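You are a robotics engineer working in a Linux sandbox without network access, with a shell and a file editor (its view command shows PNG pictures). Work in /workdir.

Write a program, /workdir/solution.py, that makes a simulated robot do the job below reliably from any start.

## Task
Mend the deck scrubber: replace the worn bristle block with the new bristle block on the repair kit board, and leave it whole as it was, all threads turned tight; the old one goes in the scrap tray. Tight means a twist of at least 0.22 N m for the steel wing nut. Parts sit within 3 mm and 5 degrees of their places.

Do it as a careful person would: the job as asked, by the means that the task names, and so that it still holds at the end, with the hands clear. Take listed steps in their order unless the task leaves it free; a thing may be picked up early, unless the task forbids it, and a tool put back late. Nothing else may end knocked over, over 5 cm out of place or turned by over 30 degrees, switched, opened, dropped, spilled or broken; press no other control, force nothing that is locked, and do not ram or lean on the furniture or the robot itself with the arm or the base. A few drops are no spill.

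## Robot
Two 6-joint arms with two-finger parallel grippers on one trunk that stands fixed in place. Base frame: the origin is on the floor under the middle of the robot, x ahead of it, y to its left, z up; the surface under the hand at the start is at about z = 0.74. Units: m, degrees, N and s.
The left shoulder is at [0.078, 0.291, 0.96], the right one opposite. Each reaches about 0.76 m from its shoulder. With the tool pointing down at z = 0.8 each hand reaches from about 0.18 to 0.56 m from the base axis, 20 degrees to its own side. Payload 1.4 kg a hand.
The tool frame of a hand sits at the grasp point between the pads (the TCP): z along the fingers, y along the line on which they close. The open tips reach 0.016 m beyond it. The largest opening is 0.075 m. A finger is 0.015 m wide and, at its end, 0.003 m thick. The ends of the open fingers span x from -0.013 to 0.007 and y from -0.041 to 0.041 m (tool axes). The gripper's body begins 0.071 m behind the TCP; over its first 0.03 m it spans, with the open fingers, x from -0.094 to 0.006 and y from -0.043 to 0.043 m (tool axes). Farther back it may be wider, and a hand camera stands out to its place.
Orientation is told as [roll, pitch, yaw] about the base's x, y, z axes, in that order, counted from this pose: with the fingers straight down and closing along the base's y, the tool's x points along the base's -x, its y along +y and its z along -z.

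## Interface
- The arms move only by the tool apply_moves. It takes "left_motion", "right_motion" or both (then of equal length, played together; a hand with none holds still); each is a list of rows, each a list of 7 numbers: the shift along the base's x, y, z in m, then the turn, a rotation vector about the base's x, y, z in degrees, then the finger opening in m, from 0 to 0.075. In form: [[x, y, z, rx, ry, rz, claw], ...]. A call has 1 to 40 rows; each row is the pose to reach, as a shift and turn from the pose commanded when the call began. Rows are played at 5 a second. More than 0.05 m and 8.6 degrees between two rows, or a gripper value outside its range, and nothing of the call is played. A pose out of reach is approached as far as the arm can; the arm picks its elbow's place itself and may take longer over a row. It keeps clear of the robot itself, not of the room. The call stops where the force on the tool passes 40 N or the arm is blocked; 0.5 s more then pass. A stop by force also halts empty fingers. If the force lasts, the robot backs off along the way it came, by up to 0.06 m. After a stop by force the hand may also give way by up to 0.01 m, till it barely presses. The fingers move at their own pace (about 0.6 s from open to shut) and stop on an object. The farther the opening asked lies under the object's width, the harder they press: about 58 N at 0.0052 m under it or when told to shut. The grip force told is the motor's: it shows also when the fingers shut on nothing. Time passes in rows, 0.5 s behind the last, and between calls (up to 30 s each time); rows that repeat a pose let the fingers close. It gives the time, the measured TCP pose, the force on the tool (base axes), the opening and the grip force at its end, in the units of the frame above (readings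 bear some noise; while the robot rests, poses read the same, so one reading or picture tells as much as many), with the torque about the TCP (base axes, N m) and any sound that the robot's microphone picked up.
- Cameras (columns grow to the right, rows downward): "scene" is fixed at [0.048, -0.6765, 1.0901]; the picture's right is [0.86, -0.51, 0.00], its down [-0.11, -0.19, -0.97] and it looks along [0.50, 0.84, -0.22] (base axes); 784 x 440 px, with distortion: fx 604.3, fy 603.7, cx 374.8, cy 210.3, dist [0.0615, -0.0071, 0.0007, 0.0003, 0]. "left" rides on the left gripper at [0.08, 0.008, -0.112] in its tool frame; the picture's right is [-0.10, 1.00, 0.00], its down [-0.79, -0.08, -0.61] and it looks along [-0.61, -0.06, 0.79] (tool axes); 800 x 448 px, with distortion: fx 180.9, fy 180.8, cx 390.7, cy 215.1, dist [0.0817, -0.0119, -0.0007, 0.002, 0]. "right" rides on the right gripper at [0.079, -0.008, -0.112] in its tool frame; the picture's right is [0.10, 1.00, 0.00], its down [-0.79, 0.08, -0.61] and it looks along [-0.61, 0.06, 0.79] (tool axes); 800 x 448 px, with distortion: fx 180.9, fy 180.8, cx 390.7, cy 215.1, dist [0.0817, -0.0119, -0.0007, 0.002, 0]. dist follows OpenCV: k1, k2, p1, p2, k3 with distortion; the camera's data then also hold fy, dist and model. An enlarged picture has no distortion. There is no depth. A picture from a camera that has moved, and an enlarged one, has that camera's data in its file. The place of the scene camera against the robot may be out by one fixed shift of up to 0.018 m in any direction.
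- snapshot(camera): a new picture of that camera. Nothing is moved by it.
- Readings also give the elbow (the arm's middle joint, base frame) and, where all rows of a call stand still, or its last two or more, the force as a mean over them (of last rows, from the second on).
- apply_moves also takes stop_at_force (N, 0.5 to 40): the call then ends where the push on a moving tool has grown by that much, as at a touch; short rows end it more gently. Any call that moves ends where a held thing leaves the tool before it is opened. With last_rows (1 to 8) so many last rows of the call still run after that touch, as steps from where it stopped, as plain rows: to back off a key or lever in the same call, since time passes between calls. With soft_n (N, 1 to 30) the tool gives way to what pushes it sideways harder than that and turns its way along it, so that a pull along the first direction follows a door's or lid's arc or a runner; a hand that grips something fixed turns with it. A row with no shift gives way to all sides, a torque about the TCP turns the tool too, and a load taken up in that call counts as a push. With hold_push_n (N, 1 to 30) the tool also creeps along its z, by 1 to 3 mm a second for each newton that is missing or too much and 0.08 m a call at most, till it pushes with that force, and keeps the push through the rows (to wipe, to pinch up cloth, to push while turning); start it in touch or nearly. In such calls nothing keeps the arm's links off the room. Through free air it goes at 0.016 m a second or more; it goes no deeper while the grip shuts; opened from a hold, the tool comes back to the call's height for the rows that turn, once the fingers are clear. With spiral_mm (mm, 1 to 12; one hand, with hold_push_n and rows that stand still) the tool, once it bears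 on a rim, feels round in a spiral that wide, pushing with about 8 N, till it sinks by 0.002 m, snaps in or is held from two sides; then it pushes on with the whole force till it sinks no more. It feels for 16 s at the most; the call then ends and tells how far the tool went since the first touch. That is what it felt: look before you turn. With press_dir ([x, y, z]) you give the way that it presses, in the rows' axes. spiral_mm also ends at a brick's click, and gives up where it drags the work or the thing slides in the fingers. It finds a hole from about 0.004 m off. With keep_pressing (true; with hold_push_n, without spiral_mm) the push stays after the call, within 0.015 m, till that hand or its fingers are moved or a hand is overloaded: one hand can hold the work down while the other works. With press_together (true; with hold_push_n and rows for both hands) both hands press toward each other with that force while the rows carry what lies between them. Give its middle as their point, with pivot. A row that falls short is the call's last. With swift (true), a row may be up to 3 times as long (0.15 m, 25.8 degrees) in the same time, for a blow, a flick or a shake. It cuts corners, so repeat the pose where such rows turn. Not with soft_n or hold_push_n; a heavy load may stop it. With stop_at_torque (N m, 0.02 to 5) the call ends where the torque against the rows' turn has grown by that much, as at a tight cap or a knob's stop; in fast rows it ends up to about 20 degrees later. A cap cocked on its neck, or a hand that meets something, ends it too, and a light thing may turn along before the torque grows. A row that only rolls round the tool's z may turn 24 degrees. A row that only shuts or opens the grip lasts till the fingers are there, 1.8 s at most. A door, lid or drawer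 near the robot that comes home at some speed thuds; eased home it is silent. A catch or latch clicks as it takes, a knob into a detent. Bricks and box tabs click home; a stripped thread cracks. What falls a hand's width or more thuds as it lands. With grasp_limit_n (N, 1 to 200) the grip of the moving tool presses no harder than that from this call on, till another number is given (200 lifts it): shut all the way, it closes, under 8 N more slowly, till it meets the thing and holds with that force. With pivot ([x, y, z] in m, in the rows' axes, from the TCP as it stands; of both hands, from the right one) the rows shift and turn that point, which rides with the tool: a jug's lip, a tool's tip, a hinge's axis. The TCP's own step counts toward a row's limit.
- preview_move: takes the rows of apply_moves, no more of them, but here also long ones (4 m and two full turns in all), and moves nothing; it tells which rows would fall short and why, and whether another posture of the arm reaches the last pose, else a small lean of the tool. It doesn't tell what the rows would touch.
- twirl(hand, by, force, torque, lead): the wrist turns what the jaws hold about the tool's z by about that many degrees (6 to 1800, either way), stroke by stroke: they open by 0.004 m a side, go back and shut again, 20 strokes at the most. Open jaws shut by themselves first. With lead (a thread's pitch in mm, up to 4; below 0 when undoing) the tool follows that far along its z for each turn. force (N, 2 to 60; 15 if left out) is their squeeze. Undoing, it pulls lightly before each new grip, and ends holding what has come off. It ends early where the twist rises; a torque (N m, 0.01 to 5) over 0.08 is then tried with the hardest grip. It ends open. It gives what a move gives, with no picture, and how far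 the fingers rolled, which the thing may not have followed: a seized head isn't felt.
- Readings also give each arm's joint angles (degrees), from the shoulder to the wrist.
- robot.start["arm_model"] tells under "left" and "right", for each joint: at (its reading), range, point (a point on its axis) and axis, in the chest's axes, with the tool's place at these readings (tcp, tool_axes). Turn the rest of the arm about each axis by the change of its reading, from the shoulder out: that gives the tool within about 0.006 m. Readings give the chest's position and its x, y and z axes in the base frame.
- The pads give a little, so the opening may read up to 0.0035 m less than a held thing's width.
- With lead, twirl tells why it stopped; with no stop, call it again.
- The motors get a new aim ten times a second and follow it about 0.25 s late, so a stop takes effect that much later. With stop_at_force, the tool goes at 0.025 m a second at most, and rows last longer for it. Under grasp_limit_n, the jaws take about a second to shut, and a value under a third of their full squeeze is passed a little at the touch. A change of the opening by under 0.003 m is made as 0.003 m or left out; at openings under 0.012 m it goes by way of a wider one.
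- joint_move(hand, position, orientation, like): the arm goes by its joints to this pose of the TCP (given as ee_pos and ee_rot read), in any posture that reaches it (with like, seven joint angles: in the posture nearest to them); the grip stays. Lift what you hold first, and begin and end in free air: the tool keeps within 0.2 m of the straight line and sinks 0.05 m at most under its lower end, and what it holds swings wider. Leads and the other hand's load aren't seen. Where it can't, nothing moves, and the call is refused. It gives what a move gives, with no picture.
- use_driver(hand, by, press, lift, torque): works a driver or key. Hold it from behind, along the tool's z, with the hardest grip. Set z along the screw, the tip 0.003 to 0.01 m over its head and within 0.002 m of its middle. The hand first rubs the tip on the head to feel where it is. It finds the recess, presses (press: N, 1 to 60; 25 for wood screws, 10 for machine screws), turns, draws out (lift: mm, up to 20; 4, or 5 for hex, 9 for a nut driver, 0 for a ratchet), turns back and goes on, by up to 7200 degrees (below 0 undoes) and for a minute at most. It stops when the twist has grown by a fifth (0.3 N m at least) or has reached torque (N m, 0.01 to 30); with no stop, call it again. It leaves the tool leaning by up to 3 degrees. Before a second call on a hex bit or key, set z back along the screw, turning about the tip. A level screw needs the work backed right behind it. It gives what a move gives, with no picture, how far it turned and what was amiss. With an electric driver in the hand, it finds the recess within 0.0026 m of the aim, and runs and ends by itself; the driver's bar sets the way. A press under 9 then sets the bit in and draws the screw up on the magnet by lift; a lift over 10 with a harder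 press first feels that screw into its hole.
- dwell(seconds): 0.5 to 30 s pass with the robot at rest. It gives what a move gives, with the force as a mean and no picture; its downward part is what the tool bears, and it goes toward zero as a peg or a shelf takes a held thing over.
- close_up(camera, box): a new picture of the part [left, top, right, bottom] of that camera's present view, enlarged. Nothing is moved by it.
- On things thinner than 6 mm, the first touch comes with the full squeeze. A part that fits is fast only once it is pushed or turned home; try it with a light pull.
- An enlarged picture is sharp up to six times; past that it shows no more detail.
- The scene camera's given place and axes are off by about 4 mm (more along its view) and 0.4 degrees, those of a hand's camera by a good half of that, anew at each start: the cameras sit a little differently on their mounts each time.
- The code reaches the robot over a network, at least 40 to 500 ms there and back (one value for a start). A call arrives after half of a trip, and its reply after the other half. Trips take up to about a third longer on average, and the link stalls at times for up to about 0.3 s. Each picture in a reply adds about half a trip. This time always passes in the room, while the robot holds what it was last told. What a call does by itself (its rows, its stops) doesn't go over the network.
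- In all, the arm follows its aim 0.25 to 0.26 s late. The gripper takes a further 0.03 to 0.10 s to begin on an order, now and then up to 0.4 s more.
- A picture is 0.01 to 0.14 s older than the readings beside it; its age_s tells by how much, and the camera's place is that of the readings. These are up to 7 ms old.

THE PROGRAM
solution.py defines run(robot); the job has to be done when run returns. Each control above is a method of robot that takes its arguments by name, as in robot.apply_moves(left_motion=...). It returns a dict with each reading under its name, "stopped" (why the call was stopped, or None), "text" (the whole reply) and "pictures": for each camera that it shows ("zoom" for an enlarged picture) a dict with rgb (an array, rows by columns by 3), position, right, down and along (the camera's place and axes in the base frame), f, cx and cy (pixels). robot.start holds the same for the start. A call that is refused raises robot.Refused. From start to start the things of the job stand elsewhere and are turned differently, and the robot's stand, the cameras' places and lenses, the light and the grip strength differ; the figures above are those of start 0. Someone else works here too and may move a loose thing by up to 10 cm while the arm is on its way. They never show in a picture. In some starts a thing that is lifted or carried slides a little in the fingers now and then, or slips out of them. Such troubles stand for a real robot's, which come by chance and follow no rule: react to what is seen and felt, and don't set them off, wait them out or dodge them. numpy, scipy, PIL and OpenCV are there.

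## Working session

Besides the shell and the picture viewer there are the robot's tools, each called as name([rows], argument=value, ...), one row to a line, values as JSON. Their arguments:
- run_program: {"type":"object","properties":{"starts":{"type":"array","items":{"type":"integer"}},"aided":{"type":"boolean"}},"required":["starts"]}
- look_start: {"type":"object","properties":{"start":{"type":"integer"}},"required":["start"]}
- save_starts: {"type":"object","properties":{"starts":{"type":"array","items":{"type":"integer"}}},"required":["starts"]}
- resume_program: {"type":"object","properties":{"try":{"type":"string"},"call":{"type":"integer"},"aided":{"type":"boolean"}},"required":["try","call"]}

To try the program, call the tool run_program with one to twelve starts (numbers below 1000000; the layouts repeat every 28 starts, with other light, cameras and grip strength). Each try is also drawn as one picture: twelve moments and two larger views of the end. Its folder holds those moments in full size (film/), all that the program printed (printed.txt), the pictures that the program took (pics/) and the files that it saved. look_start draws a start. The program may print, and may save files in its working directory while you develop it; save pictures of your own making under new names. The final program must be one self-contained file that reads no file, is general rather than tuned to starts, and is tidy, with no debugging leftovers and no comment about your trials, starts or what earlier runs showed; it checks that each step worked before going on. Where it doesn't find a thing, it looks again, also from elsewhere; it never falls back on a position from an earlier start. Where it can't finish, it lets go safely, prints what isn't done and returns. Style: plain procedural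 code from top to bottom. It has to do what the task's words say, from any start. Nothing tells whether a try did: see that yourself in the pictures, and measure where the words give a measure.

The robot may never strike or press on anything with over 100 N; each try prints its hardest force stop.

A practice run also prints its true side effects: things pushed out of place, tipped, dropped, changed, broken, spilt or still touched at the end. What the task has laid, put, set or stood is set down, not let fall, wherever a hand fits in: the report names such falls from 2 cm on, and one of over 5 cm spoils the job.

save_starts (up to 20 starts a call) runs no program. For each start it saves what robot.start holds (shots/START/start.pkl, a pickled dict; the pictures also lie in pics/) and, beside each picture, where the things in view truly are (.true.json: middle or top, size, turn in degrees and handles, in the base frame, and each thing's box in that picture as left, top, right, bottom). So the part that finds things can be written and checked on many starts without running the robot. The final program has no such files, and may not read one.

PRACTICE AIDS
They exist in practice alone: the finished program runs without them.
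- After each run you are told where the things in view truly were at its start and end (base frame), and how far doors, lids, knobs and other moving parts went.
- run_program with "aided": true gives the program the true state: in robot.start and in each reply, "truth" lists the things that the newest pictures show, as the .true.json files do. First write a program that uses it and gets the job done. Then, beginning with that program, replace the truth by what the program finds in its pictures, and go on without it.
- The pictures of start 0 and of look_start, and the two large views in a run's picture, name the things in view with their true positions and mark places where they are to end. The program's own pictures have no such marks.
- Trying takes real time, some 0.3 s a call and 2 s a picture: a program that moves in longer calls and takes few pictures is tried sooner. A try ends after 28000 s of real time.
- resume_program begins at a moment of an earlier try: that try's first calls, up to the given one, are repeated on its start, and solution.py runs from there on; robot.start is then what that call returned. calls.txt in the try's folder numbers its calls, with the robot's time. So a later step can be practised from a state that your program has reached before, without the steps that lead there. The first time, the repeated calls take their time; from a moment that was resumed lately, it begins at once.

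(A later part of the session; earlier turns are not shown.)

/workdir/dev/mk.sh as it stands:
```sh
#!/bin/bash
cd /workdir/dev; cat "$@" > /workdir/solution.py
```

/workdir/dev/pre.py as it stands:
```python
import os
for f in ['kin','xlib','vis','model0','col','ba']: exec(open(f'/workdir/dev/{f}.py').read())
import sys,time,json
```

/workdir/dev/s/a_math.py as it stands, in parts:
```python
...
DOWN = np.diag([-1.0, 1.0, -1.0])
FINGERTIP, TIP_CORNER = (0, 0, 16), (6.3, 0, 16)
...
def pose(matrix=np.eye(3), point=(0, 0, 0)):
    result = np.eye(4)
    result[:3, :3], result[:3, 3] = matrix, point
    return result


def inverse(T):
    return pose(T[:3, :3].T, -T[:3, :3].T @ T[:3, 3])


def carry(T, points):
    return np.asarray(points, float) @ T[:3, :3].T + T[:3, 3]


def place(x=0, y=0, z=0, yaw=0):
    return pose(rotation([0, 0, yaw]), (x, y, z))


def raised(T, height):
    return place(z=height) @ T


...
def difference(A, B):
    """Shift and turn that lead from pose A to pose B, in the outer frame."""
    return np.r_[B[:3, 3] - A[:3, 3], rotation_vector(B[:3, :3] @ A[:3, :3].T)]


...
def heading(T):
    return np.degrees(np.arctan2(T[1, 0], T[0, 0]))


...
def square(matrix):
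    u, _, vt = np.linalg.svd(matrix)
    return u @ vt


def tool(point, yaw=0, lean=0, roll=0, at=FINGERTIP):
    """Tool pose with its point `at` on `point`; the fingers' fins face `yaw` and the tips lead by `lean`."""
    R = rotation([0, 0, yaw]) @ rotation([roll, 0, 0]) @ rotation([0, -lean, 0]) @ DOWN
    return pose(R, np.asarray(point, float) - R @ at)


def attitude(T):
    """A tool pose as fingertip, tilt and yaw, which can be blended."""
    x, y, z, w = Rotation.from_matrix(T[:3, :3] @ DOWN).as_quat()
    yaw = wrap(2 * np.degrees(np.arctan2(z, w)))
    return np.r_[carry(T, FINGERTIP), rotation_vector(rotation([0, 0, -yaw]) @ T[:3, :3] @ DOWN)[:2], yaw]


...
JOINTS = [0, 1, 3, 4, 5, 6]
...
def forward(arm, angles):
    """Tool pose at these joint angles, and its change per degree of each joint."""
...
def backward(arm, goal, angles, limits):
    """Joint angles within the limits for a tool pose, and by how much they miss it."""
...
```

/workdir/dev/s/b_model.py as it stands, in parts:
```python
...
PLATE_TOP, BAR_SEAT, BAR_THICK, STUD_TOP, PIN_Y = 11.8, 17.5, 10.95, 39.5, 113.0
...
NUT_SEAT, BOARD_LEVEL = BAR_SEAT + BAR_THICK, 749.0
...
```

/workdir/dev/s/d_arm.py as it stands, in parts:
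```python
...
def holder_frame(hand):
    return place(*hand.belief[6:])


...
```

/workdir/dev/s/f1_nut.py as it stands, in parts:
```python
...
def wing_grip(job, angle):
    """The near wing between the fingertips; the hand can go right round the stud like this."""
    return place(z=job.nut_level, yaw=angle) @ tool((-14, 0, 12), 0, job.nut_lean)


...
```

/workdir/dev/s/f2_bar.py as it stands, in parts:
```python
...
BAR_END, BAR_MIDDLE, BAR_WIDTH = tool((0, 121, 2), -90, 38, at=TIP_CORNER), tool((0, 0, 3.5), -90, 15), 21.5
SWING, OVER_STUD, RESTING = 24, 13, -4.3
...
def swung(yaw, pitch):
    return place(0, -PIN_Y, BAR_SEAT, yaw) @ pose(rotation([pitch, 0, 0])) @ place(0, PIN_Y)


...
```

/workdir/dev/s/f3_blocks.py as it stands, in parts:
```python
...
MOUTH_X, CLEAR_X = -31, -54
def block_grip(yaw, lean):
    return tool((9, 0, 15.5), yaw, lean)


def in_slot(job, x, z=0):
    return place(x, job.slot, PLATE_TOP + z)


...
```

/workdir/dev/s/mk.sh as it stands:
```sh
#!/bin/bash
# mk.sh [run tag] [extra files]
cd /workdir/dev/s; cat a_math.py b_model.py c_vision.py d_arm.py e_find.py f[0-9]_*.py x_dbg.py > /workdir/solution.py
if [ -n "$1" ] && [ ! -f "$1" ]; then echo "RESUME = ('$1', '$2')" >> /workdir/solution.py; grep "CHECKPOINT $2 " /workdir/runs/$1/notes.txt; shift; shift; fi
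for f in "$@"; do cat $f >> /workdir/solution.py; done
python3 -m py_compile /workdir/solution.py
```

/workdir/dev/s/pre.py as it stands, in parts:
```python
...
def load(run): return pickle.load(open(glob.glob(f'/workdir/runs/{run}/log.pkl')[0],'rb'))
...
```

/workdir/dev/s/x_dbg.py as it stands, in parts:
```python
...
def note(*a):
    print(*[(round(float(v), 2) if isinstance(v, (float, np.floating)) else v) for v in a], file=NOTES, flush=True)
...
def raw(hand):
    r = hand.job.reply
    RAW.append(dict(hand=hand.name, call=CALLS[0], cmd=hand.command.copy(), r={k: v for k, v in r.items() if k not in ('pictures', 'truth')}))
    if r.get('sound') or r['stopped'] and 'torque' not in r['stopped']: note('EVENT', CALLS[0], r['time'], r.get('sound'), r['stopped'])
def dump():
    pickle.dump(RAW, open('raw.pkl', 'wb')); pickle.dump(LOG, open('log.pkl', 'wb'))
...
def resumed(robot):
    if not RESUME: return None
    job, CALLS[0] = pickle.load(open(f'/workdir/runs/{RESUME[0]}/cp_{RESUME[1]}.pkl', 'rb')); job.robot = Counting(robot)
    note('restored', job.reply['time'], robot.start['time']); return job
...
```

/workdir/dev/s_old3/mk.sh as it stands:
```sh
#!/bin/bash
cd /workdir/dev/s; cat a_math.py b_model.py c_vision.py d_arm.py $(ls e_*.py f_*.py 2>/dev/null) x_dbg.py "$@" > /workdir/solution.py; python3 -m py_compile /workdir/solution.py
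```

View /tmp/m.png

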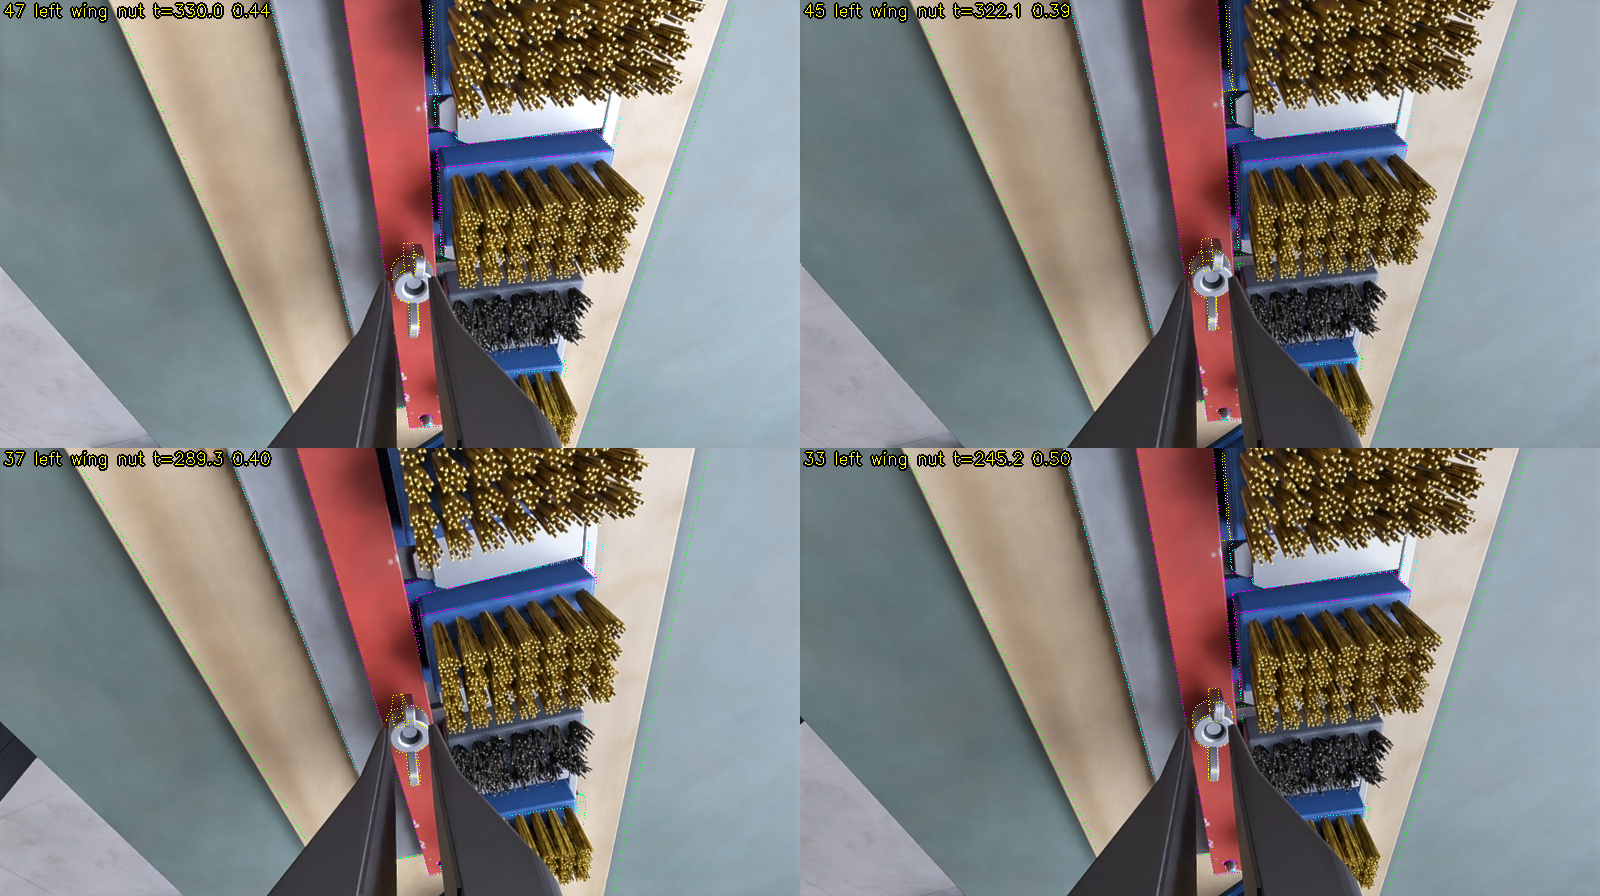

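View /workdir/runs/034_start6/film.png

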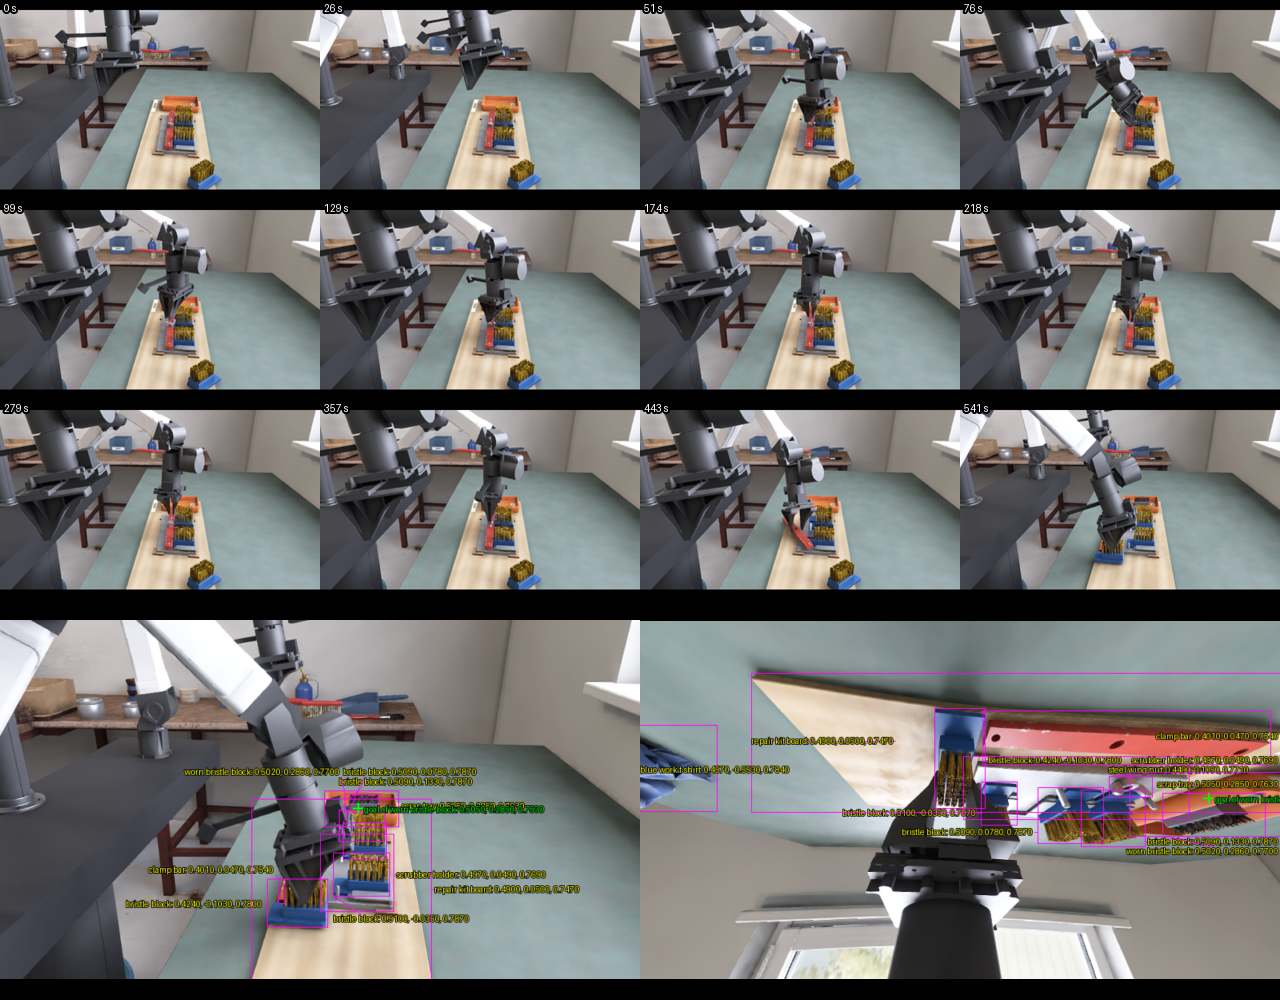

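```bash
cd /workdir/dev/s; python3 - <<'E'
exec(open('pre.py').read())
for s in (4,20):
    job=pickle.load(open(f'/workdir/runs/034_start{s}/cp_get_ready.pkl','rb'))[0]
    job2=pickle.load(open(f'/workdir/runs/034_start{s}/cp_unscrew.pkl','rb'))[0]
    print(job.right.belief, job2.right.belief, job.right.arm.limits.tolist())
    for j in (job,job2):
      for hand in (j.right,j.left):
        for lean in (7,13):
          j.nut_lean=lean; j.nut_level=NUT_SEAT
          for a in (-98,-45,0,45,78):
            T=holder_frame(hand)@raised(wing_grip(j,a),12)
            q,miss=backward(hand.arm,T,np.r_[hand.arm.rest[:5], np.clip(attitude(T)[5], -100, 100)],hand.arm.limits+[-30,30])
            if s==4 and j is job2: print(hand.name,lean,a,q-hand.belief[:6],round(miss,2))
for s in (4,20):
    R=pickle.load(open(f'/workdir/runs/034_start{s}/raw.pkl','rb'))
    Q=np.array([e['r']['right_joint angles'] for e in R if e['hand']=='right' and 20<e['call']<220]); print(Q.min(0),Q.max(0))
for s in (1,2,6,8):
    R=pickle.load(open(f'/workdir/runs/034_start{s}/raw.pkl','rb'))
    Q=np.array([e['r']['left_joint angles'] for e in R if e['hand']=='left' and 20<e['call']<180]); print(Q.min(0),Q.max(0))
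E
```

```text
[ -0.04   0.56   0.32   5.54   0.48   0.64 422.01  14.63 745.61  42.68] [  3.24   4.85  -4.69   7.93   0.48  -0.08 401.93  38.22 737.    47.05] [[-148.0, 173.0], [-88.0, 118.0], [2.0, 175.0], [-88.0, 88.0], [2.0, 178.0], [-118.0, 118.0]]
right 7 -98 [40.58 50.23 67.45 54.82 96.5  94.87] 0.0
right 7 -45 [40.87 49.88 68.18 48.64 94.2  41.91] 0.0
right 7 0 [41.49 49.8  68.39 46.73 89.24 -2.24] 0.0
right 7 45 [ 42.1   49.91  68.1   49.08  84.43 -46.44] 0.0
right 7 78 [ 44.96  28.41 106.5   36.12  82.93 148.08] 418.64
right 13 -98 [ 42.9   51.11  65.51  56.92 102.42  97.34] 0.0
right 13 -45 [42.46 44.76 77.59 40.07 98.45 42.97] 0.0
right 13 0 [41.39 43.03 80.98 34.91 88.97 -2.29] 0.0
right 13 45 [ 40.37  45.18  76.79  41.24  79.83 -47.64] 0.0
right 13 78 [ 42.42  28.23 106.36  36.01  77.04 148.08] 410.95
left 7 -98 [ 36.56  53.48  62.68  57.07  88.19 -14.16] 0.0
left 7 -45 [35.78 53.54 62.54 58.46 94.2  37.76] 0.0
left 7 0 [35.45 53.79 61.99 63.39 96.82 82.58] 0.0
left 7 45 [ 35.64  54.14  61.39  68.85  95.37 128.03] 0.0
left 7 78 [ 35.99  53.98  61.73  70.98  92.08 147.66] 42.24
left 13 -98 [ 35.98  46.75  75.04  45.64  86.64 -14.48] 0.0
left 13 -45 [37.26 48.03 72.57 49.37 98.15 38.72] 0.0
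left 13 0 [ 37.78  53.07  63.05  62.83 102.83  84.84] 0.0
left 13 45 [ 37.45  59.7   50.73  78.05  99.8  130.37] 0.01
left 13 78 [ 36.7   62.65  45.18  84.6   93.81 147.66] 45.38
[  0.45   0.65   0.31   5.73   2.41   1.2  424.05  12.27 745.51  40.74] [ -3.38   3.15  -0.72   2.28   2.67  -1.68 452.14  -0.48 735.07  40.26] [[-148.0, 173.0], [-88.0, 118.0], [2.0, 175.0], [-88.0, 88.0], [2.0, 178.0], [-118.0, 118.0]]
[ 37.5  31.    0.   59.5 -12.3  73.8 -84.2] [ 49.1  55.5   0.  111.9  61.4 120.2  97.7]
[ 37.4  29.7   0.   54.3 -12.6  72.4 -83.4] [ 48.7  56.    0.  113.5  66.6 118.5  98.2]
[ 26.5  30.1   0.   59.4  -9.4  73.9 -63.5] [ 37.9  54.9   0.  113.6  68.  118.9 117.6]
[ 26.4  33.4   0.   50.7  -1.8  75.4 -66. ] [ 37.4  59.8   0.  107.9  76.  120.7 114. ]
[ 27.   32.3   0.   45.8  -3.3  75.4 -71.8] [ 38.2  60.1   0.  109.3  74.9 120.8 109.8]
[ 28.   29.8   0.   58.6  -8.9  77.  -67.5] [ 39.4  54.9   0.  112.7  68.5 121.6 114.1]
```

```bash
cd /workdir/dev/s; cat > t3.py <<'E'
exec(open('pre.py').read())
import os
def dataset(run):
    L=load(run); R=pickle.load(open(f'/workdir/runs/{run}/raw.pkl','rb'))
    cps=sorted(glob.glob(f'/workdir/runs/{run}/cp_*.pkl'))
    if not cps: return []
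    job=pickle.load(open(cps[0],'rb'))[0]
    out={'left':[], 'right':[]}
    for e in L:
        if e['tag']!='' or e['score']<0.45: continue
        r=[x for x in R if x['call']<=e['call']][-1]['r']; n=e['hand']
        out[n].append(dict(q=np.array(r[n+'_joint angles'])[JOINTS], read=pose(Rotation.from_euler('xyz', r[n+'_ee_rot'], degrees=True).as_matrix()@DOWN, np.array(r[n+'_ee_pos'])*1000), seen=inverse(e['view']['frame'])@e['mount'], t=e['t'], load=e['load'], F=np.array(r[n+'_ft_force'])))
    return [(run,n,getattr(job,n).arm,out[n]) for n in out if out[n]]
D=[d for run in ['031_start0','034_start2','034_start4','034_start6','034_start8','034_start20','034_start1','034_start7','034_start10'] for d in dataset(run)]
pickle.dump(D,open('/tmp/D.pkl','wb'))
print([(d[0],d[1],len(d[3])) for d in D])
E
python3 t3.py; cat > t4.py <<'E'
exec(open('pre.py').read())
D=pickle.load(open('/tmp/D.pkl','rb'))
def tp(arm,o,off,H):
    return inverse(place(*H))@o['read']@inverse(forward(arm,o['q'])[0])@forward(arm,o['q']+off)[0]
def evaluate(s0,st,scale,R=0.1,floor=0.15,cur=False):
    errs=[]
    for run,n,arm,obs in D:
        T=obs[0]['read']@inverse(obs[0]['seen']); B=run.split('start')[1] in('4','20')
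        x=np.r_[np.zeros(12),T[0,3],T[1,3],749,heading(T)]
        P=np.diag(np.r_[np.square(s0),np.square(st)*(not cur),np.square([20,20,5,4])]); last=obs[0]['q']
        for i,o in enumerate(obs):
            dq=np.abs(o['q']-last); last=o['q']
            if cur: P[:6,:6]+=np.diag((0.15+0.01*dq)**2)
            else:
                k=np.exp(-floor-np.linalg.norm(dq)/scale) if np.isscalar(scale) else np.exp(-floor-dq/scale[0]-np.linalg.norm(dq)/scale[1])
                A=np.diag(np.r_[np.ones(6),np.ones(6)*k,np.ones(4)]); x=A@x; P=A@P@A.T; P[6:12,6:12]+=np.diag(np.square(st)*(1-k*k))
            f=lambda x: tp(arm,o,x[:6]+x[6:12],x[12:]); before=x
            if i>0: errs.append(np.r_[carry(o['seen'],FINGERTIP)-carry(f(x),FINGERTIP),np.linalg.norm(dq),i])
            for _ in range(2):
                now=f(x); J=np.array([difference(now,f(x+s)) for s in np.eye(16)[6:]*0.01]).T/0.01; J=np.c_[J[:,:6],J]
                K=P@J.T@np.linalg.inv(J@P@J.T+np.diag([R**2]*6)); x=before+K@(difference(now,o['seen'])+J@(x-before))
            P=P-K@J@P
        if verbose: print(run,n,x[:6],x[12:])
    E=np.array(errs); nrm=np.linalg.norm(E[:,:3],axis=1); far=E[:,3]>25
    return 'near rms %s far rms %s p90 %.1f max %.1f'%(np.sqrt((E[~far,:3]**2).mean(0)),np.sqrt((E[far,:3]**2).mean(0)),np.percentile(nrm,90),nrm.max())
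s0=[1.5]*3+[3.0]*3
verbose=True
print('current',evaluate(s0,[0]*6,0,cur=True))
print(evaluate(s0,[0.3]*3+[0.6]*3,100))
verbose=False
for st in ([0.15]*3+[0.5]*3,[0.3]*3+[0.6]*3,[0.2]*3+[1]*3):
    for scale in (40,200):
        print(st,scale,evaluate(s0,st,scale))
E
python3 t4.py
```

```text
[('031_start0', 'left', 37), ('031_start0', 'right', 1), ('034_start2', 'left', 24), ('034_start2', 'right', 1), ('034_start4', 'left', 1), ('034_start4', 'right', 31), ('034_start6', 'left', 31), ('034_start6', 'right', 2), ('034_start8', 'left', 63), ('034_start8', 'right', 8), ('034_start20', 'left', 6), ('034_start20', 'right', 30), ('034_start1', 'left', 29), ('034_start1', 'right', 1), ('034_start7', 'left', 29), ('034_start7', 'right', 1), ('034_start10', 'left', 31), ('034_start10', 'right', 1)]
031_start0 left [-5.28  0.16  2.51 -3.84  1.6  -0.85] [498.71  90.71 741.03   5.32]
031_start0 right [-0.28 -0.28 -0.14  0.61 -1.16  0.27] [478.06  47.97 748.21  -2.03]
034_start2 left [-1.17  4.33 -5.06  0.05 -0.48 -0.81] [491.66  57.81 735.15   1.17]
034_start2 right [0.15 0.36 0.21 3.96 1.52 0.39] [462.96  45.33 746.58  -1.17]
034_start4 left [ 0.02  0.12  0.06 -0.24  0.08 -0.01] [446.1   15.17 749.32  47.13]
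034_start4 right [-6.75  5.2  -5.9   8.92  0.45 -0.15] [456.63 -25.39 740.16  36.97]
034_start6 left [-2.06 -0.04  0.24 -1.63  2.15  4.78] [494.81  66.03 747.91   3.25]
034_start6 right [ 0.16 -1.65  2.26 -2.03  2.02 -3.02] [477.36  38.91 746.66   0.62]
034_start8 left [-4.93 -0.88  2.99 -0.75  1.56  1.5 ] [493.84  87.82 747.25   5.9 ]
034_start8 right [-9.89  1.43  0.24  3.01  0.77 -2.12] [521.76 -23.38 742.14 -10.32]
034_start20 left [ 0.38  0.68  0.01  1.96 -0.    2.29] [430.98   9.6  748.87  44.45]
034_start20 right [-6.69  3.09 -1.31  2.62  2.35 -1.61] [470.4  -23.94 736.95  36.68]
034_start1 left [ 6.32  0.83  0.28  0.84  3.36 -3.65] [444.23  18.2  742.4   -4.88]
034_start1 right [ 0.11 -0.22 -0.12  0.7   0.61 -0.05] [463.92  48.79 748.18   3.65]
034_start7 left [11.62  0.78  0.31  0.08  1.3   1.68] [415.77 -27.82 742.93 -11.2 ]
034_start7 right [0.17 0.08 0.05 2.18 1.19 0.08] [471.12  43.45 747.5   -1.37]
034_start10 left [ 5.08  1.72  0.01  2.16  1.81 -0.89] [441.95  17.91 738.39  -4.33]
034_start10 right [-0.46  0.23  0.16  3.15 -1.47  0.8 ] [461.95  50.49 747.06   0.  ]
current near rms [1.2  1.15 0.87] far rms [2.59 1.68 2.25] p90 4.5 max 9.5
031_start0 left [-6.03  0.78  0.9  -1.44  0.85 -0.87] [501.25  96.28 739.9    6.2 ]
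031_start0 right [-0.27 -0.27 -0.14  0.59 -1.12  0.26] [478.08  47.93 748.23  -2.03]
034_start2 left [-0.45  0.13  0.32 -2.06  0.23  0.11] [483.78  57.3  745.44   1.24]
034_start2 right [0.15 0.34 0.19 3.82 1.46 0.39] [462.98  45.36 746.62  -1.18]
034_start4 left [ 0.02  0.11  0.06 -0.23  0.08 -0.01] [446.1   15.17 749.32  47.13]
034_start4 right [ 1.02  0.32 -0.13  7.03  0.67  0.75] [409.7   19.68 752.32  43.85]
034_start6 left [-6.19  0.34 -0.26 -1.28  1.84  4.21] [510.47  97.06 745.74   7.18]
034_start6 right [-0.06 -1.05  1.33 -1.67  1.68 -4.06] [476.66  39.55 747.08   1.59]
034_start8 left [-8.28  0.94 -0.05  1.41  1.06  0.69] [504.32 110.93 745.22   8.75]
034_start8 right [-10.74  -0.04   1.87   2.65   1.1   -1.24] [526.58 -33.38 743.93 -12.1 ]
034_start20 left [ 0.2   0.32  0.28  1.93 -0.09  2.4 ] [431.11  10.67 749.06  44.5 ]
034_start20 right [-9.07  4.48 -4.35  5.3   2.42 -1.43] [482.14 -38.67 739.47  34.05]
034_start1 left [-4.02  0.73  0.6   0.65  3.34 -3.8 ] [488.87  90.72 742.06   5.13]
034_start1 right [ 0.11 -0.22 -0.12  0.68  0.59 -0.05] [463.91  48.8  748.19   3.65]
034_start7 left [-8.44 -0.67  2.03  0.08  1.33  1.99] [503.73 115.23 746.22   9.16]
034_start7 right [0.17 0.08 0.04 2.1  1.15 0.09] [471.12  43.47 747.52  -1.38]
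034_start10 left [ 6.03  1.76  0.03  2.1   1.9  -0.89] [439.16  12.31 738.06  -5.36]
034_start10 right [-0.45  0.22  0.15  3.04 -1.42  0.79] [462.02  50.44 747.1   -0.02]
near rms [1.23 1.14 0.8 ] far rms [2.38 1.58 1.78] p90 3.8 max 10.0
[0.15, 0.15, 0.15, 0.5, 0.5, 0.5] 40 near rms [1.38 1.18 0.8 ] far rms [2.54 1.61 1.79] p90 4.0 max 10.4
[0.15, 0.15, 0.15, 0.5, 0.5, 0.5] 200 near rms [1.11 1.14 0.82] far rms [2.52 1.52 1.85] p90 3.9 max 9.5
[0.3, 0.3, 0.3, 0.6, 0.6, 0.6] 40 near rms [1.25 1.15 0.79] far rms [2.41 1.68 1.75] p90 3.9 max 9.3
[0.3, 0.3, 0.3, 0.6, 0.6, 0.6] 200 near rms [1.25 1.15 0.81] far rms [2.4  1.55 1.88] p90 3.8 max 11.0
[0.2, 0.2, 0.2, 1, 1, 1] 40 near rms [1.58 1.23 0.8 ] far rms [2.67 1.77 1.73] p90 4.3 max 13.6
[0.2, 0.2, 0.2, 1, 1, 1] 200 near rms [1.65 1.24 0.81] far rms [2.61 1.64 1.86] p90 4.0 max 14.8
```

```bash
cd /workdir/dev/s; sed -i "s/F=np.array(r\[n+'_ft_force'\])/F=np.r_[r[n+'_ft_force'],r[n+'_moment']]/" t3.py; python3 t3.py >/dev/null; cat > t5.py <<'E'
exec(open('pre.py').read())
D=pickle.load(open('/tmp/D.pkl','rb'))
def tp(arm,o,off,H):
    return inverse(place(*H))@o['read']@inverse(forward(arm,o['q'])[0])@forward(arm,o['q']+off)[0]
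for run,n,arm,obs in D:
    for o in obs:
        J=forward(arm,o['q'])[1].copy(); J[:3]=np.degrees(J[:3])/1000
        o['tau']=J.T@o['F']
print(np.std([o['tau'] for d in D for o in d[3]],axis=0))
def evaluate(s0,st,scale,sc,c0=np.zeros(6),R=0.1,floor=0.15,g=lambda t:t):
    errs=[]
    for run,n,arm,obs in D:
        if len(obs)<2 or n=='left' and run[-2:] in('t1','t7','10'): obs=obs[:-1]
        if len(obs)<2: continue
        T=obs[0]['read']@inverse(obs[0]['seen'])
        x=np.r_[np.zeros(12),T[0,3],T[1,3],749,heading(T),c0]
        P=np.diag(np.r_[np.square(s0),np.square(st),np.square([20,20,5,4]),np.square(sc)]); last=obs[0]['q']
        for i,o in enumerate(obs):
            dq=np.abs(o['q']-last); last=o['q']; tau=g(o['tau'])
            k=np.exp(-floor-np.linalg.norm(dq)/scale)
            A=np.diag(np.r_[np.ones(6),np.ones(6)*k,np.ones(10)]); x=A@x; P=A@P@A.T; P[6:12,6:12]+=np.diag(np.square(st)*(1-k*k))
            f=lambda x: tp(arm,o,x[:6]+x[6:12]+x[16:]*tau,x[12:16]); before=x
            if i>0: errs.append(np.r_[carry(o['seen'],FINGERTIP)-carry(f(x),FINGERTIP),np.linalg.norm(dq),i])
            for _ in range(2):
                now=f(x); J=np.array([difference(now,f(x+s)) for s in np.eye(22)[6:16]*0.01]).T/0.01; J=np.c_[J[:,:6],J,J[:,:6]*tau]
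                K=P@J.T@np.linalg.inv(J@P@J.T+np.diag([R**2]*6)); x=before+K@(difference(now,o['seen'])+J@(x-before))
            P=P-K@J@P
        if verbose: print(run,n,x[:6],x[12:16],x[16:])
    E=np.array(errs); nrm=np.linalg.norm(E[:,:3],axis=1); far=E[:,3]>25
    return 'near rms %s far rms %s p90 %.1f max %.1f'%(np.sqrt((E[~far,:3]**2).mean(0)),np.sqrt((E[far,:3]**2).mean(0)),np.percentile(nrm,90),nrm.max())
s0=[0,1.5,1.5]+[3.0]*3; st=[0.15]*3+[0.5]*3
verbose=False
print(evaluate(s0,st,200,[0]*6))
verbose=True
print(evaluate(s0,st,200,[0.1]*3+[1]*3))
E
python3 t5.py
```

```text
[0.32 0.84 1.7  1.43 0.12 0.21]
near rms [0.75 1.01 0.81] far rms [2.46 1.57 1.95] p90 3.7 max 7.8
031_start0 left [ 0.    1.23  0.49 -1.43  0.83 -0.95] [477.44  50.75 738.19   0.05] [ 0.03 -0.04 -0.01  0.03 -0.07 -0.07]
034_start2 left [ 0.   -0.26  1.25 -2.36  0.   -0.59] [479.19  54.71 744.39   0.05] [ 0.12 -0.14  0.09 -0.13 -0.13  0.1 ]
034_start4 right [0.   0.27 0.49 6.67 0.64 0.64] [414.11  11.93 750.26  42.92] [ 0.08 -0.17  0.14 -0.14 -0.41  0.01]
034_start6 left [ 0.    0.94 -0.2  -1.88  1.83  4.13] [485.63  49.79 741.05   0.87] [ 0.06 -0.02 -0.02 -0.    0.3  -0.32]
034_start6 right [ 0.   -1.57  1.83 -1.85  1.73 -3.88] [475.05  39.08 748.08   1.47] [0.01 0.02 0.02 0.1  0.24 0.25]
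034_start8 left [ 0.    1.59 -0.92  1.6   1.03  0.36] [473.05  48.33 744.08   0.1 ] [ 0.16  0.07 -0.12  0.09 -0.55 -0.01]
034_start8 right [ 0.    2.21 -0.19  3.36  0.76 -2.7 ] [467.24  49.44 735.56   0.38] [-0.01  0.16 -0.05 -0.6   0.05  0.42]
034_start20 left [ 0.    0.38  0.26  1.9  -0.11  2.38] [432.24  11.9  748.73  44.73] [-0.02 -0.03  0.03 -0.04  0.49 -0.72]
034_start20 right [ 0.    5.43 -6.03  6.04  2.46 -0.68] [436.88  24.64 739.18  42.43] [ 0.06  0.05 -0.09  0.07  0.31 -0.04]
034_start1 left [ 0.    0.74  0.87  0.32  3.31 -3.73] [472.02  61.23 741.05   1.15] [ 0.11 -0.    0.   -0.01  0.23 -0.07]
034_start7 left [ 0.    0.34  1.45 -0.49  1.29  1.88] [471.35  51.88 741.07   0.53] [-0.01 -0.06  0.09 -0.08  0.23  0.29]
034_start10 left [ 0.    2.04 -0.15  1.91  1.9  -0.91] [467.23  53.83 736.92   0.68] [ 0.1  -0.03  0.05 -0.04 -0.31 -0.07]
near rms [1.31 1.28 0.96] far rms [2.62 1.71 2.01] p90 4.3 max 11.7
```

```bash
cd /workdir/dev/s; cat > t6.py <<'E'
exec(open('pre.py').read())
D=pickle.load(open('/tmp/D.pkl','rb'))
def tp(arm,o,off,H):
    return inverse(place(*H))@o['read']@inverse(forward(arm,o['q'])[0])@forward(arm,o['q']+off)[0]
def evaluate(s0,qn,qs,R):
    errs=[]
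    for run,n,arm,obs in D:
        if len(obs)<2 or n=='left' and run[-2:] in('t1','t7','10'): obs=obs[:-1]
        if len(obs)<2: continue
        T=obs[0]['read']@inverse(obs[0]['seen'])
        x=np.r_[np.zeros(6),T[0,3],T[1,3],749,heading(T)]
        P=np.diag(np.r_[np.square(s0),np.square([20,20,5,4])]); last=obs[0]['q']
        for i,o in enumerate(obs):
            dq=np.abs(o['q']-last); last=o['q']
            P+=np.diag((np.array(qn)*(1+np.linalg.norm(dq)/qs))**2)
            f=lambda x: tp(arm,o,x[:6],x[6:]); before=x
            if i>0: errs.append(np.r_[carry(o['seen'],FINGERTIP)-carry(f(x),FINGERTIP),np.linalg.norm(dq),i])
            for _ in range(2):
                now=f(x); J=np.array([difference(now,f(x+s)) for s in np.eye(10)*0.01]).T/0.01
                K=P@J.T@np.linalg.inv(J@P@J.T+np.diag(np.square(R))); x=before+K@(difference(now,o['seen'])+J@(x-before))
            P=P-K@J@P
        if verbose: print(run,n,x[:6],x[6:])
    E=np.array(errs); nrm=np.linalg.norm(E[:,:3],axis=1); far=E[:,3]>25
    return 'near rms %s far rms %s p90 %.1f max %.1f'%(np.sqrt((E[~far,:3]**2).mean(0)),np.sqrt((E[far,:3]**2).mean(0)),np.percentile(nrm,90),nrm.max())
s0=[0,1.5,1.5]+[3.0]*3
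verbose=False
for qn in ([0,0,0,0.2,0.2,0.2,0.7,0.7,0.7,0.05],[0,0,0,0.1,0.1,0.2,1,1,1,0.05],[0,0.05,0.05,0.2,0.2,0.2,0.5,0.5,0.5,0.1],[0,0,0,0.4,0.4,0.4,0.7,0.7,0.7,0.05]):
    for qs in (50,):
        for R in ([0.1]*6,[0.3]*3+[0.15]*3):
            print(qn,qs,R[0],evaluate(s0,qn,qs,R))
verbose=True
evaluate(s0,[0,0,0,0.2,0.2,0.2,0.7,0.7,0.7,0.05],50,[0.1]*6)
E
python3 t6.py
```

```text
[0, 0, 0, 0.2, 0.2, 0.2, 0.7, 0.7, 0.7, 0.05] 50 0.1 near rms [0.67 0.94 0.87] far rms [2.14 1.6  1.53] p90 3.5 max 6.7
[0, 0, 0, 0.2, 0.2, 0.2, 0.7, 0.7, 0.7, 0.05] 50 0.3 near rms [0.67 0.94 0.84] far rms [2.09 1.56 1.48] p90 3.3 max 6.7
[0, 0, 0, 0.1, 0.1, 0.2, 1, 1, 1, 0.05] 50 0.1 near rms [0.67 0.94 0.88] far rms [2.08 1.51 1.47] p90 3.3 max 6.7
[0, 0, 0, 0.1, 0.1, 0.2, 1, 1, 1, 0.05] 50 0.3 near rms [0.66 0.93 0.86] far rms [2.06 1.49 1.43] p90 3.1 max 6.7
[0, 0.05, 0.05, 0.2, 0.2, 0.2, 0.5, 0.5, 0.5, 0.1] 50 0.1 near rms [0.68 0.95 0.88] far rms [2.22 1.69 1.61] p90 3.7 max 6.7
[0, 0.05, 0.05, 0.2, 0.2, 0.2, 0.5, 0.5, 0.5, 0.1] 50 0.3 near rms [0.67 0.94 0.85] far rms [2.14 1.62 1.53] p90 3.4 max 6.7
[0, 0, 0, 0.4, 0.4, 0.4, 0.7, 0.7, 0.7, 0.05] 50 0.1 near rms [0.67 0.94 0.87] far rms [2.26 1.66 1.53] p90 3.7 max 6.7
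[0, 0, 0, 0.4, 0.4, 0.4, 0.7, 0.7, 0.7, 0.05] 50 0.3 near rms [0.67 0.94 0.85] far rms [2.2  1.62 1.49] p90 3.6 max 6.7
031_start0 left [ 0.   -0.08  0.73 -1.9   1.68 -1.06] [480.63  49.44 750.08  -0.15]
034_start2 left [ 0.    0.57 -0.04 -1.33 -0.44 -0.02] [477.94  54.16 744.23   0.78]
034_start4 right [ 0.    0.73  0.58  7.02  0.55 -1.05] [409.54   9.49 748.29  44.57]
034_start6 left [ 0.   -0.23 -0.19 -0.98  2.16  4.23] [486.8   50.48 751.15   0.48]
034_start6 right [ 0.   -0.97  1.16 -1.68  1.84 -3.38] [479.66  39.09 747.2    0.91]
034_start8 left [ 0.   -0.05  0.66  0.66  1.54  0.85] [476.7   49.49 750.57   0.28]
034_start8 right [ 0.    0.52  0.69  3.07  0.69 -2.57] [466.18  50.74 748.13   0.01]
034_start20 left [ 0.    0.53  0.02  2.14 -0.02  2.34] [432.49  12.29 749.94  44.94]
034_start20 right [ 0.    1.91 -1.69  4.17  2.4  -2.55] [433.48  20.4  748.41  44.28]
034_start1 left [ 0.   -0.04  1.19  0.52  3.14 -3.88] [471.35  61.34 746.36   1.25]
034_start7 left [ 0.   -0.11  1.42 -0.4   1.38  1.51] [473.35  51.85 744.76   0.27]
034_start10 left [ 0.    0.37  1.26  1.77  1.91 -0.86] [464.96  55.57 743.62   1.09]
```

```bash
cd /workdir/dev/s; cat > /tmp/e2.py <<'E'

def pv(hand, *goals):
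    rows = []
    for goal in goals:
        wanted = holder_frame(hand) @ goal
        joints = backward(hand.arm, wanted, np.r_[hand.arm.rest[:5], np.clip(hand.side * attitude(wanted)[5] + 30, -100, 100)], hand.arm.limits + [-10, 10])[0]
        aim = wanted @ inverse(forward(hand.arm, joints)[0]) @ forward(hand.arm, joints - hand.belief[:6])[0]
        rows.append([*map(float, difference(hand.command, aim) / (1000, 1000, 1000, 1, 1, 1)), 0.03])
    r = hand.job.robot.preview_move(**{hand.name + '_motion': rows})
    return r['text'].replace('\n', ' ')[:260], joints

def run(robot):
    job = resumed(robot)
    hand = job.left
    for swing in (24, 20, 17):
        for lean in (38, 28, 18):
            G = swung(swing, RESTING) @ tool((0, 121, 2), -90, lean, at=TIP_CORNER)
            note(swing, lean, *pv(hand, raised(G, 70), G))
    for name, G in (('bar park', place(-77, 0, 0) @ BAR_MIDDLE), ('bar mid', swung(24, -3) @ BAR_MIDDLE), ('worn', in_slot(job, CLEAR_X) @ block_grip(0, 20)), ('worn2', place(CLEAR_X, 165, 42) @ block_grip(0, 20)),
                    ('worn2b', place(CLEAR_X, 100, 42) @ block_grip(0, 30)), ('tray', place(29, 235, 4) @ block_grip(0, 20)), ('tray', place(29, 235, 4) @ block_grip(0, 30)), ('tray moved', place(-50, 235, 4) @ block_grip(0, 20))):
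        note(name, *pv(hand, raised(G, 70), G))
    hand = job.right
    for name, G in (('slot', in_slot(job, CLEAR_X) @ block_grip(0, 20)), ('slot45', in_slot(job, CLEAR_X) @ block_grip(0, 45)), ('nut', place(-25, 60, PLATE_TOP) @ tool((0, -14, 12), -90, 10))):
        note(name, *pv(hand, raised(G, 70), G))
E
./mk.sh 034_start20 get_ready /tmp/e2.py
```

```text
CHECKPOINT get_ready call 14 t 25.8
```

resume_program(try="034_start20", call=14)

```text
start 20: the program ran to its end; ended at 35 s after 20 calls; force stops 0; side effects: none; picture: runs/035_start20/film.png
truly, at the start (base frame, m): bristle block middle [0.407, 0.101, 0.787], turned -45.0 degrees; bristle block middle [0.447, 0.062, 0.787], turned -45.0 degrees; bristle block middle [0.551, -0.124, 0.775], turned -136.0 degrees; bristle block middle [0.526, -0.017, 0.787], turned -45.0 degrees; clamp bar middle [0.443, 0.018, 0.772], turned -45.0 degrees; steel wing nut middle [0.443, 0.018, 0.788], turned -45.0 degrees; worn bristle block middle [0.486, 0.022, 0.778], turned -45.0 degrees; scrap top [0.297, 0.205, 0.753], turned -45.0 degrees; scrap tray middle [0.297, 0.205, 0.763], turned -45.0 degrees; scrubber holder middle [0.458, 0.033, 0.769], turned -45.0 degrees; repair kit board middle [0.453, 0.028, 0.747], turned -45.0 degrees
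truly, at the end (base frame, m): bristle block middle [0.407, 0.101, 0.787], turned -45.0 degrees; bristle block middle [0.447, 0.062, 0.787], turned -45.0 degrees; bristle block middle [0.551, -0.124, 0.775], turned -136.0 degrees; bristle block middle [0.526, -0.017, 0.787], turned -45.0 degrees; clamp bar middle [0.443, 0.018, 0.772], turned -45.0 degrees; steel wing nut middle [0.443, 0.018, 0.788], turned -45.0 degrees; worn bristle block middle [0.486, 0.022, 0.778], turned -45.0 degrees; scrap top [0.297, 0.205, 0.753], turned -45.0 degrees; scrap tray middle [0.297, 0.205, 0.763], turned -45.0 degrees; scrubber holder middle [0.458, 0.033, 0.769], turned -45.0 degrees; repair kit board middle [0.453, 0.028, 0.747], turned -45.0 degrees
```

```bash
cat /workdir/runs/035_start20/notes.txt
```

```text
restored 25.8 25.8
24 38 left hand would fall short: row 1, 2 (row 1: the arm would meet the robot's body; short by 0.007 m and 1.0 degrees; no clear posture reaches the last pose from here; it does with the tool turned by [-6.0, -14.0, 0.0] degrees about the base axes) [ 57.67  23.71 142.54 -23.29 112.09  26.49]
24 28 left hand would fall short: row 2 (row 2: the arm would meet the robot's body; short by 0.048 m and 0.0 degrees; no clear posture reaches the last pose from here; it does with the tool turned by [-11.0, 5.0, -8.0] degrees about the base axes) [ 54.54  24.49 133.25  -6.24 105.9   26.78]
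24 18 every row is in reach [ 51.76  28.18 122.81   9.12 100.29  26.25]
20 38 left hand would fall short: row 1, 2 (row 1: the arm would meet the robot's body; short by 0.004 m and 1.0 degrees; no clear posture reaches the last pose from here; it does with the tool turned by [-9.0, 5.0, -11.0] degrees about the base axes) [ 53.75  22.46 145.85 -27.58 107.19  19.87]
20 28 every row is in reach [ 51.21  23.09 136.07  -9.26 102.31  20.19]
20 18 every row is in reach [ 49.    26.9  125.15   7.03  97.93  19.83]
17 38 every row is in reach [ 50.52  21.77 147.75 -30.1  103.19  14.92]
17 28 every row is in reach [ 48.53  22.29 137.69 -11.03  99.42  15.2 ]
17 18 every row is in reach [ 46.81  26.17 126.49   5.83  96.05  14.95]
bar park every row is in reach [47.32 48.53 84.7  31.77 89.9  -0.37]
bar mid every row is in reach [44.18 47.31 84.3  31.45 96.21 19.55]
worn every row is in reach [ 46.05  58.22  60.03  61.15 109.99  88.25]
worn2 every row is in reach [ 44.98  15.63 124.1   39.29 109.98  87.11]
worn2b every row is in reach [ 50.55  29.08 106.    46.57 119.96  93.29]
tray every row is in reach [ 24.48  11.26 141.91  18.66 108.32  65.46]
tray every row is in reach [ 31.67  10.59 145.18  15.17 118.72  71.64]
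tray moved left hand would fall short: row 2 (row 2: the arm would meet the robot's body; short by 0.009 m and 0.0 degrees; no clear posture reaches the last pose from here; it does with the tool turned by [-14.0, 1.0, -4.0] degrees about the base axes) [ 43.14   9.13 144.39  24.81 109.94  85.14]
slot every row is in reach [ 36.73  37.37 100.35  22.33  88.62  -3.78]
slot45 every row is in reach [ 35.82  27.83 131.48 -24.2   86.51  -3.5 ]
nut every row is in reach [44.94 50.58 75.81 54.35 99.97 94.25]
```

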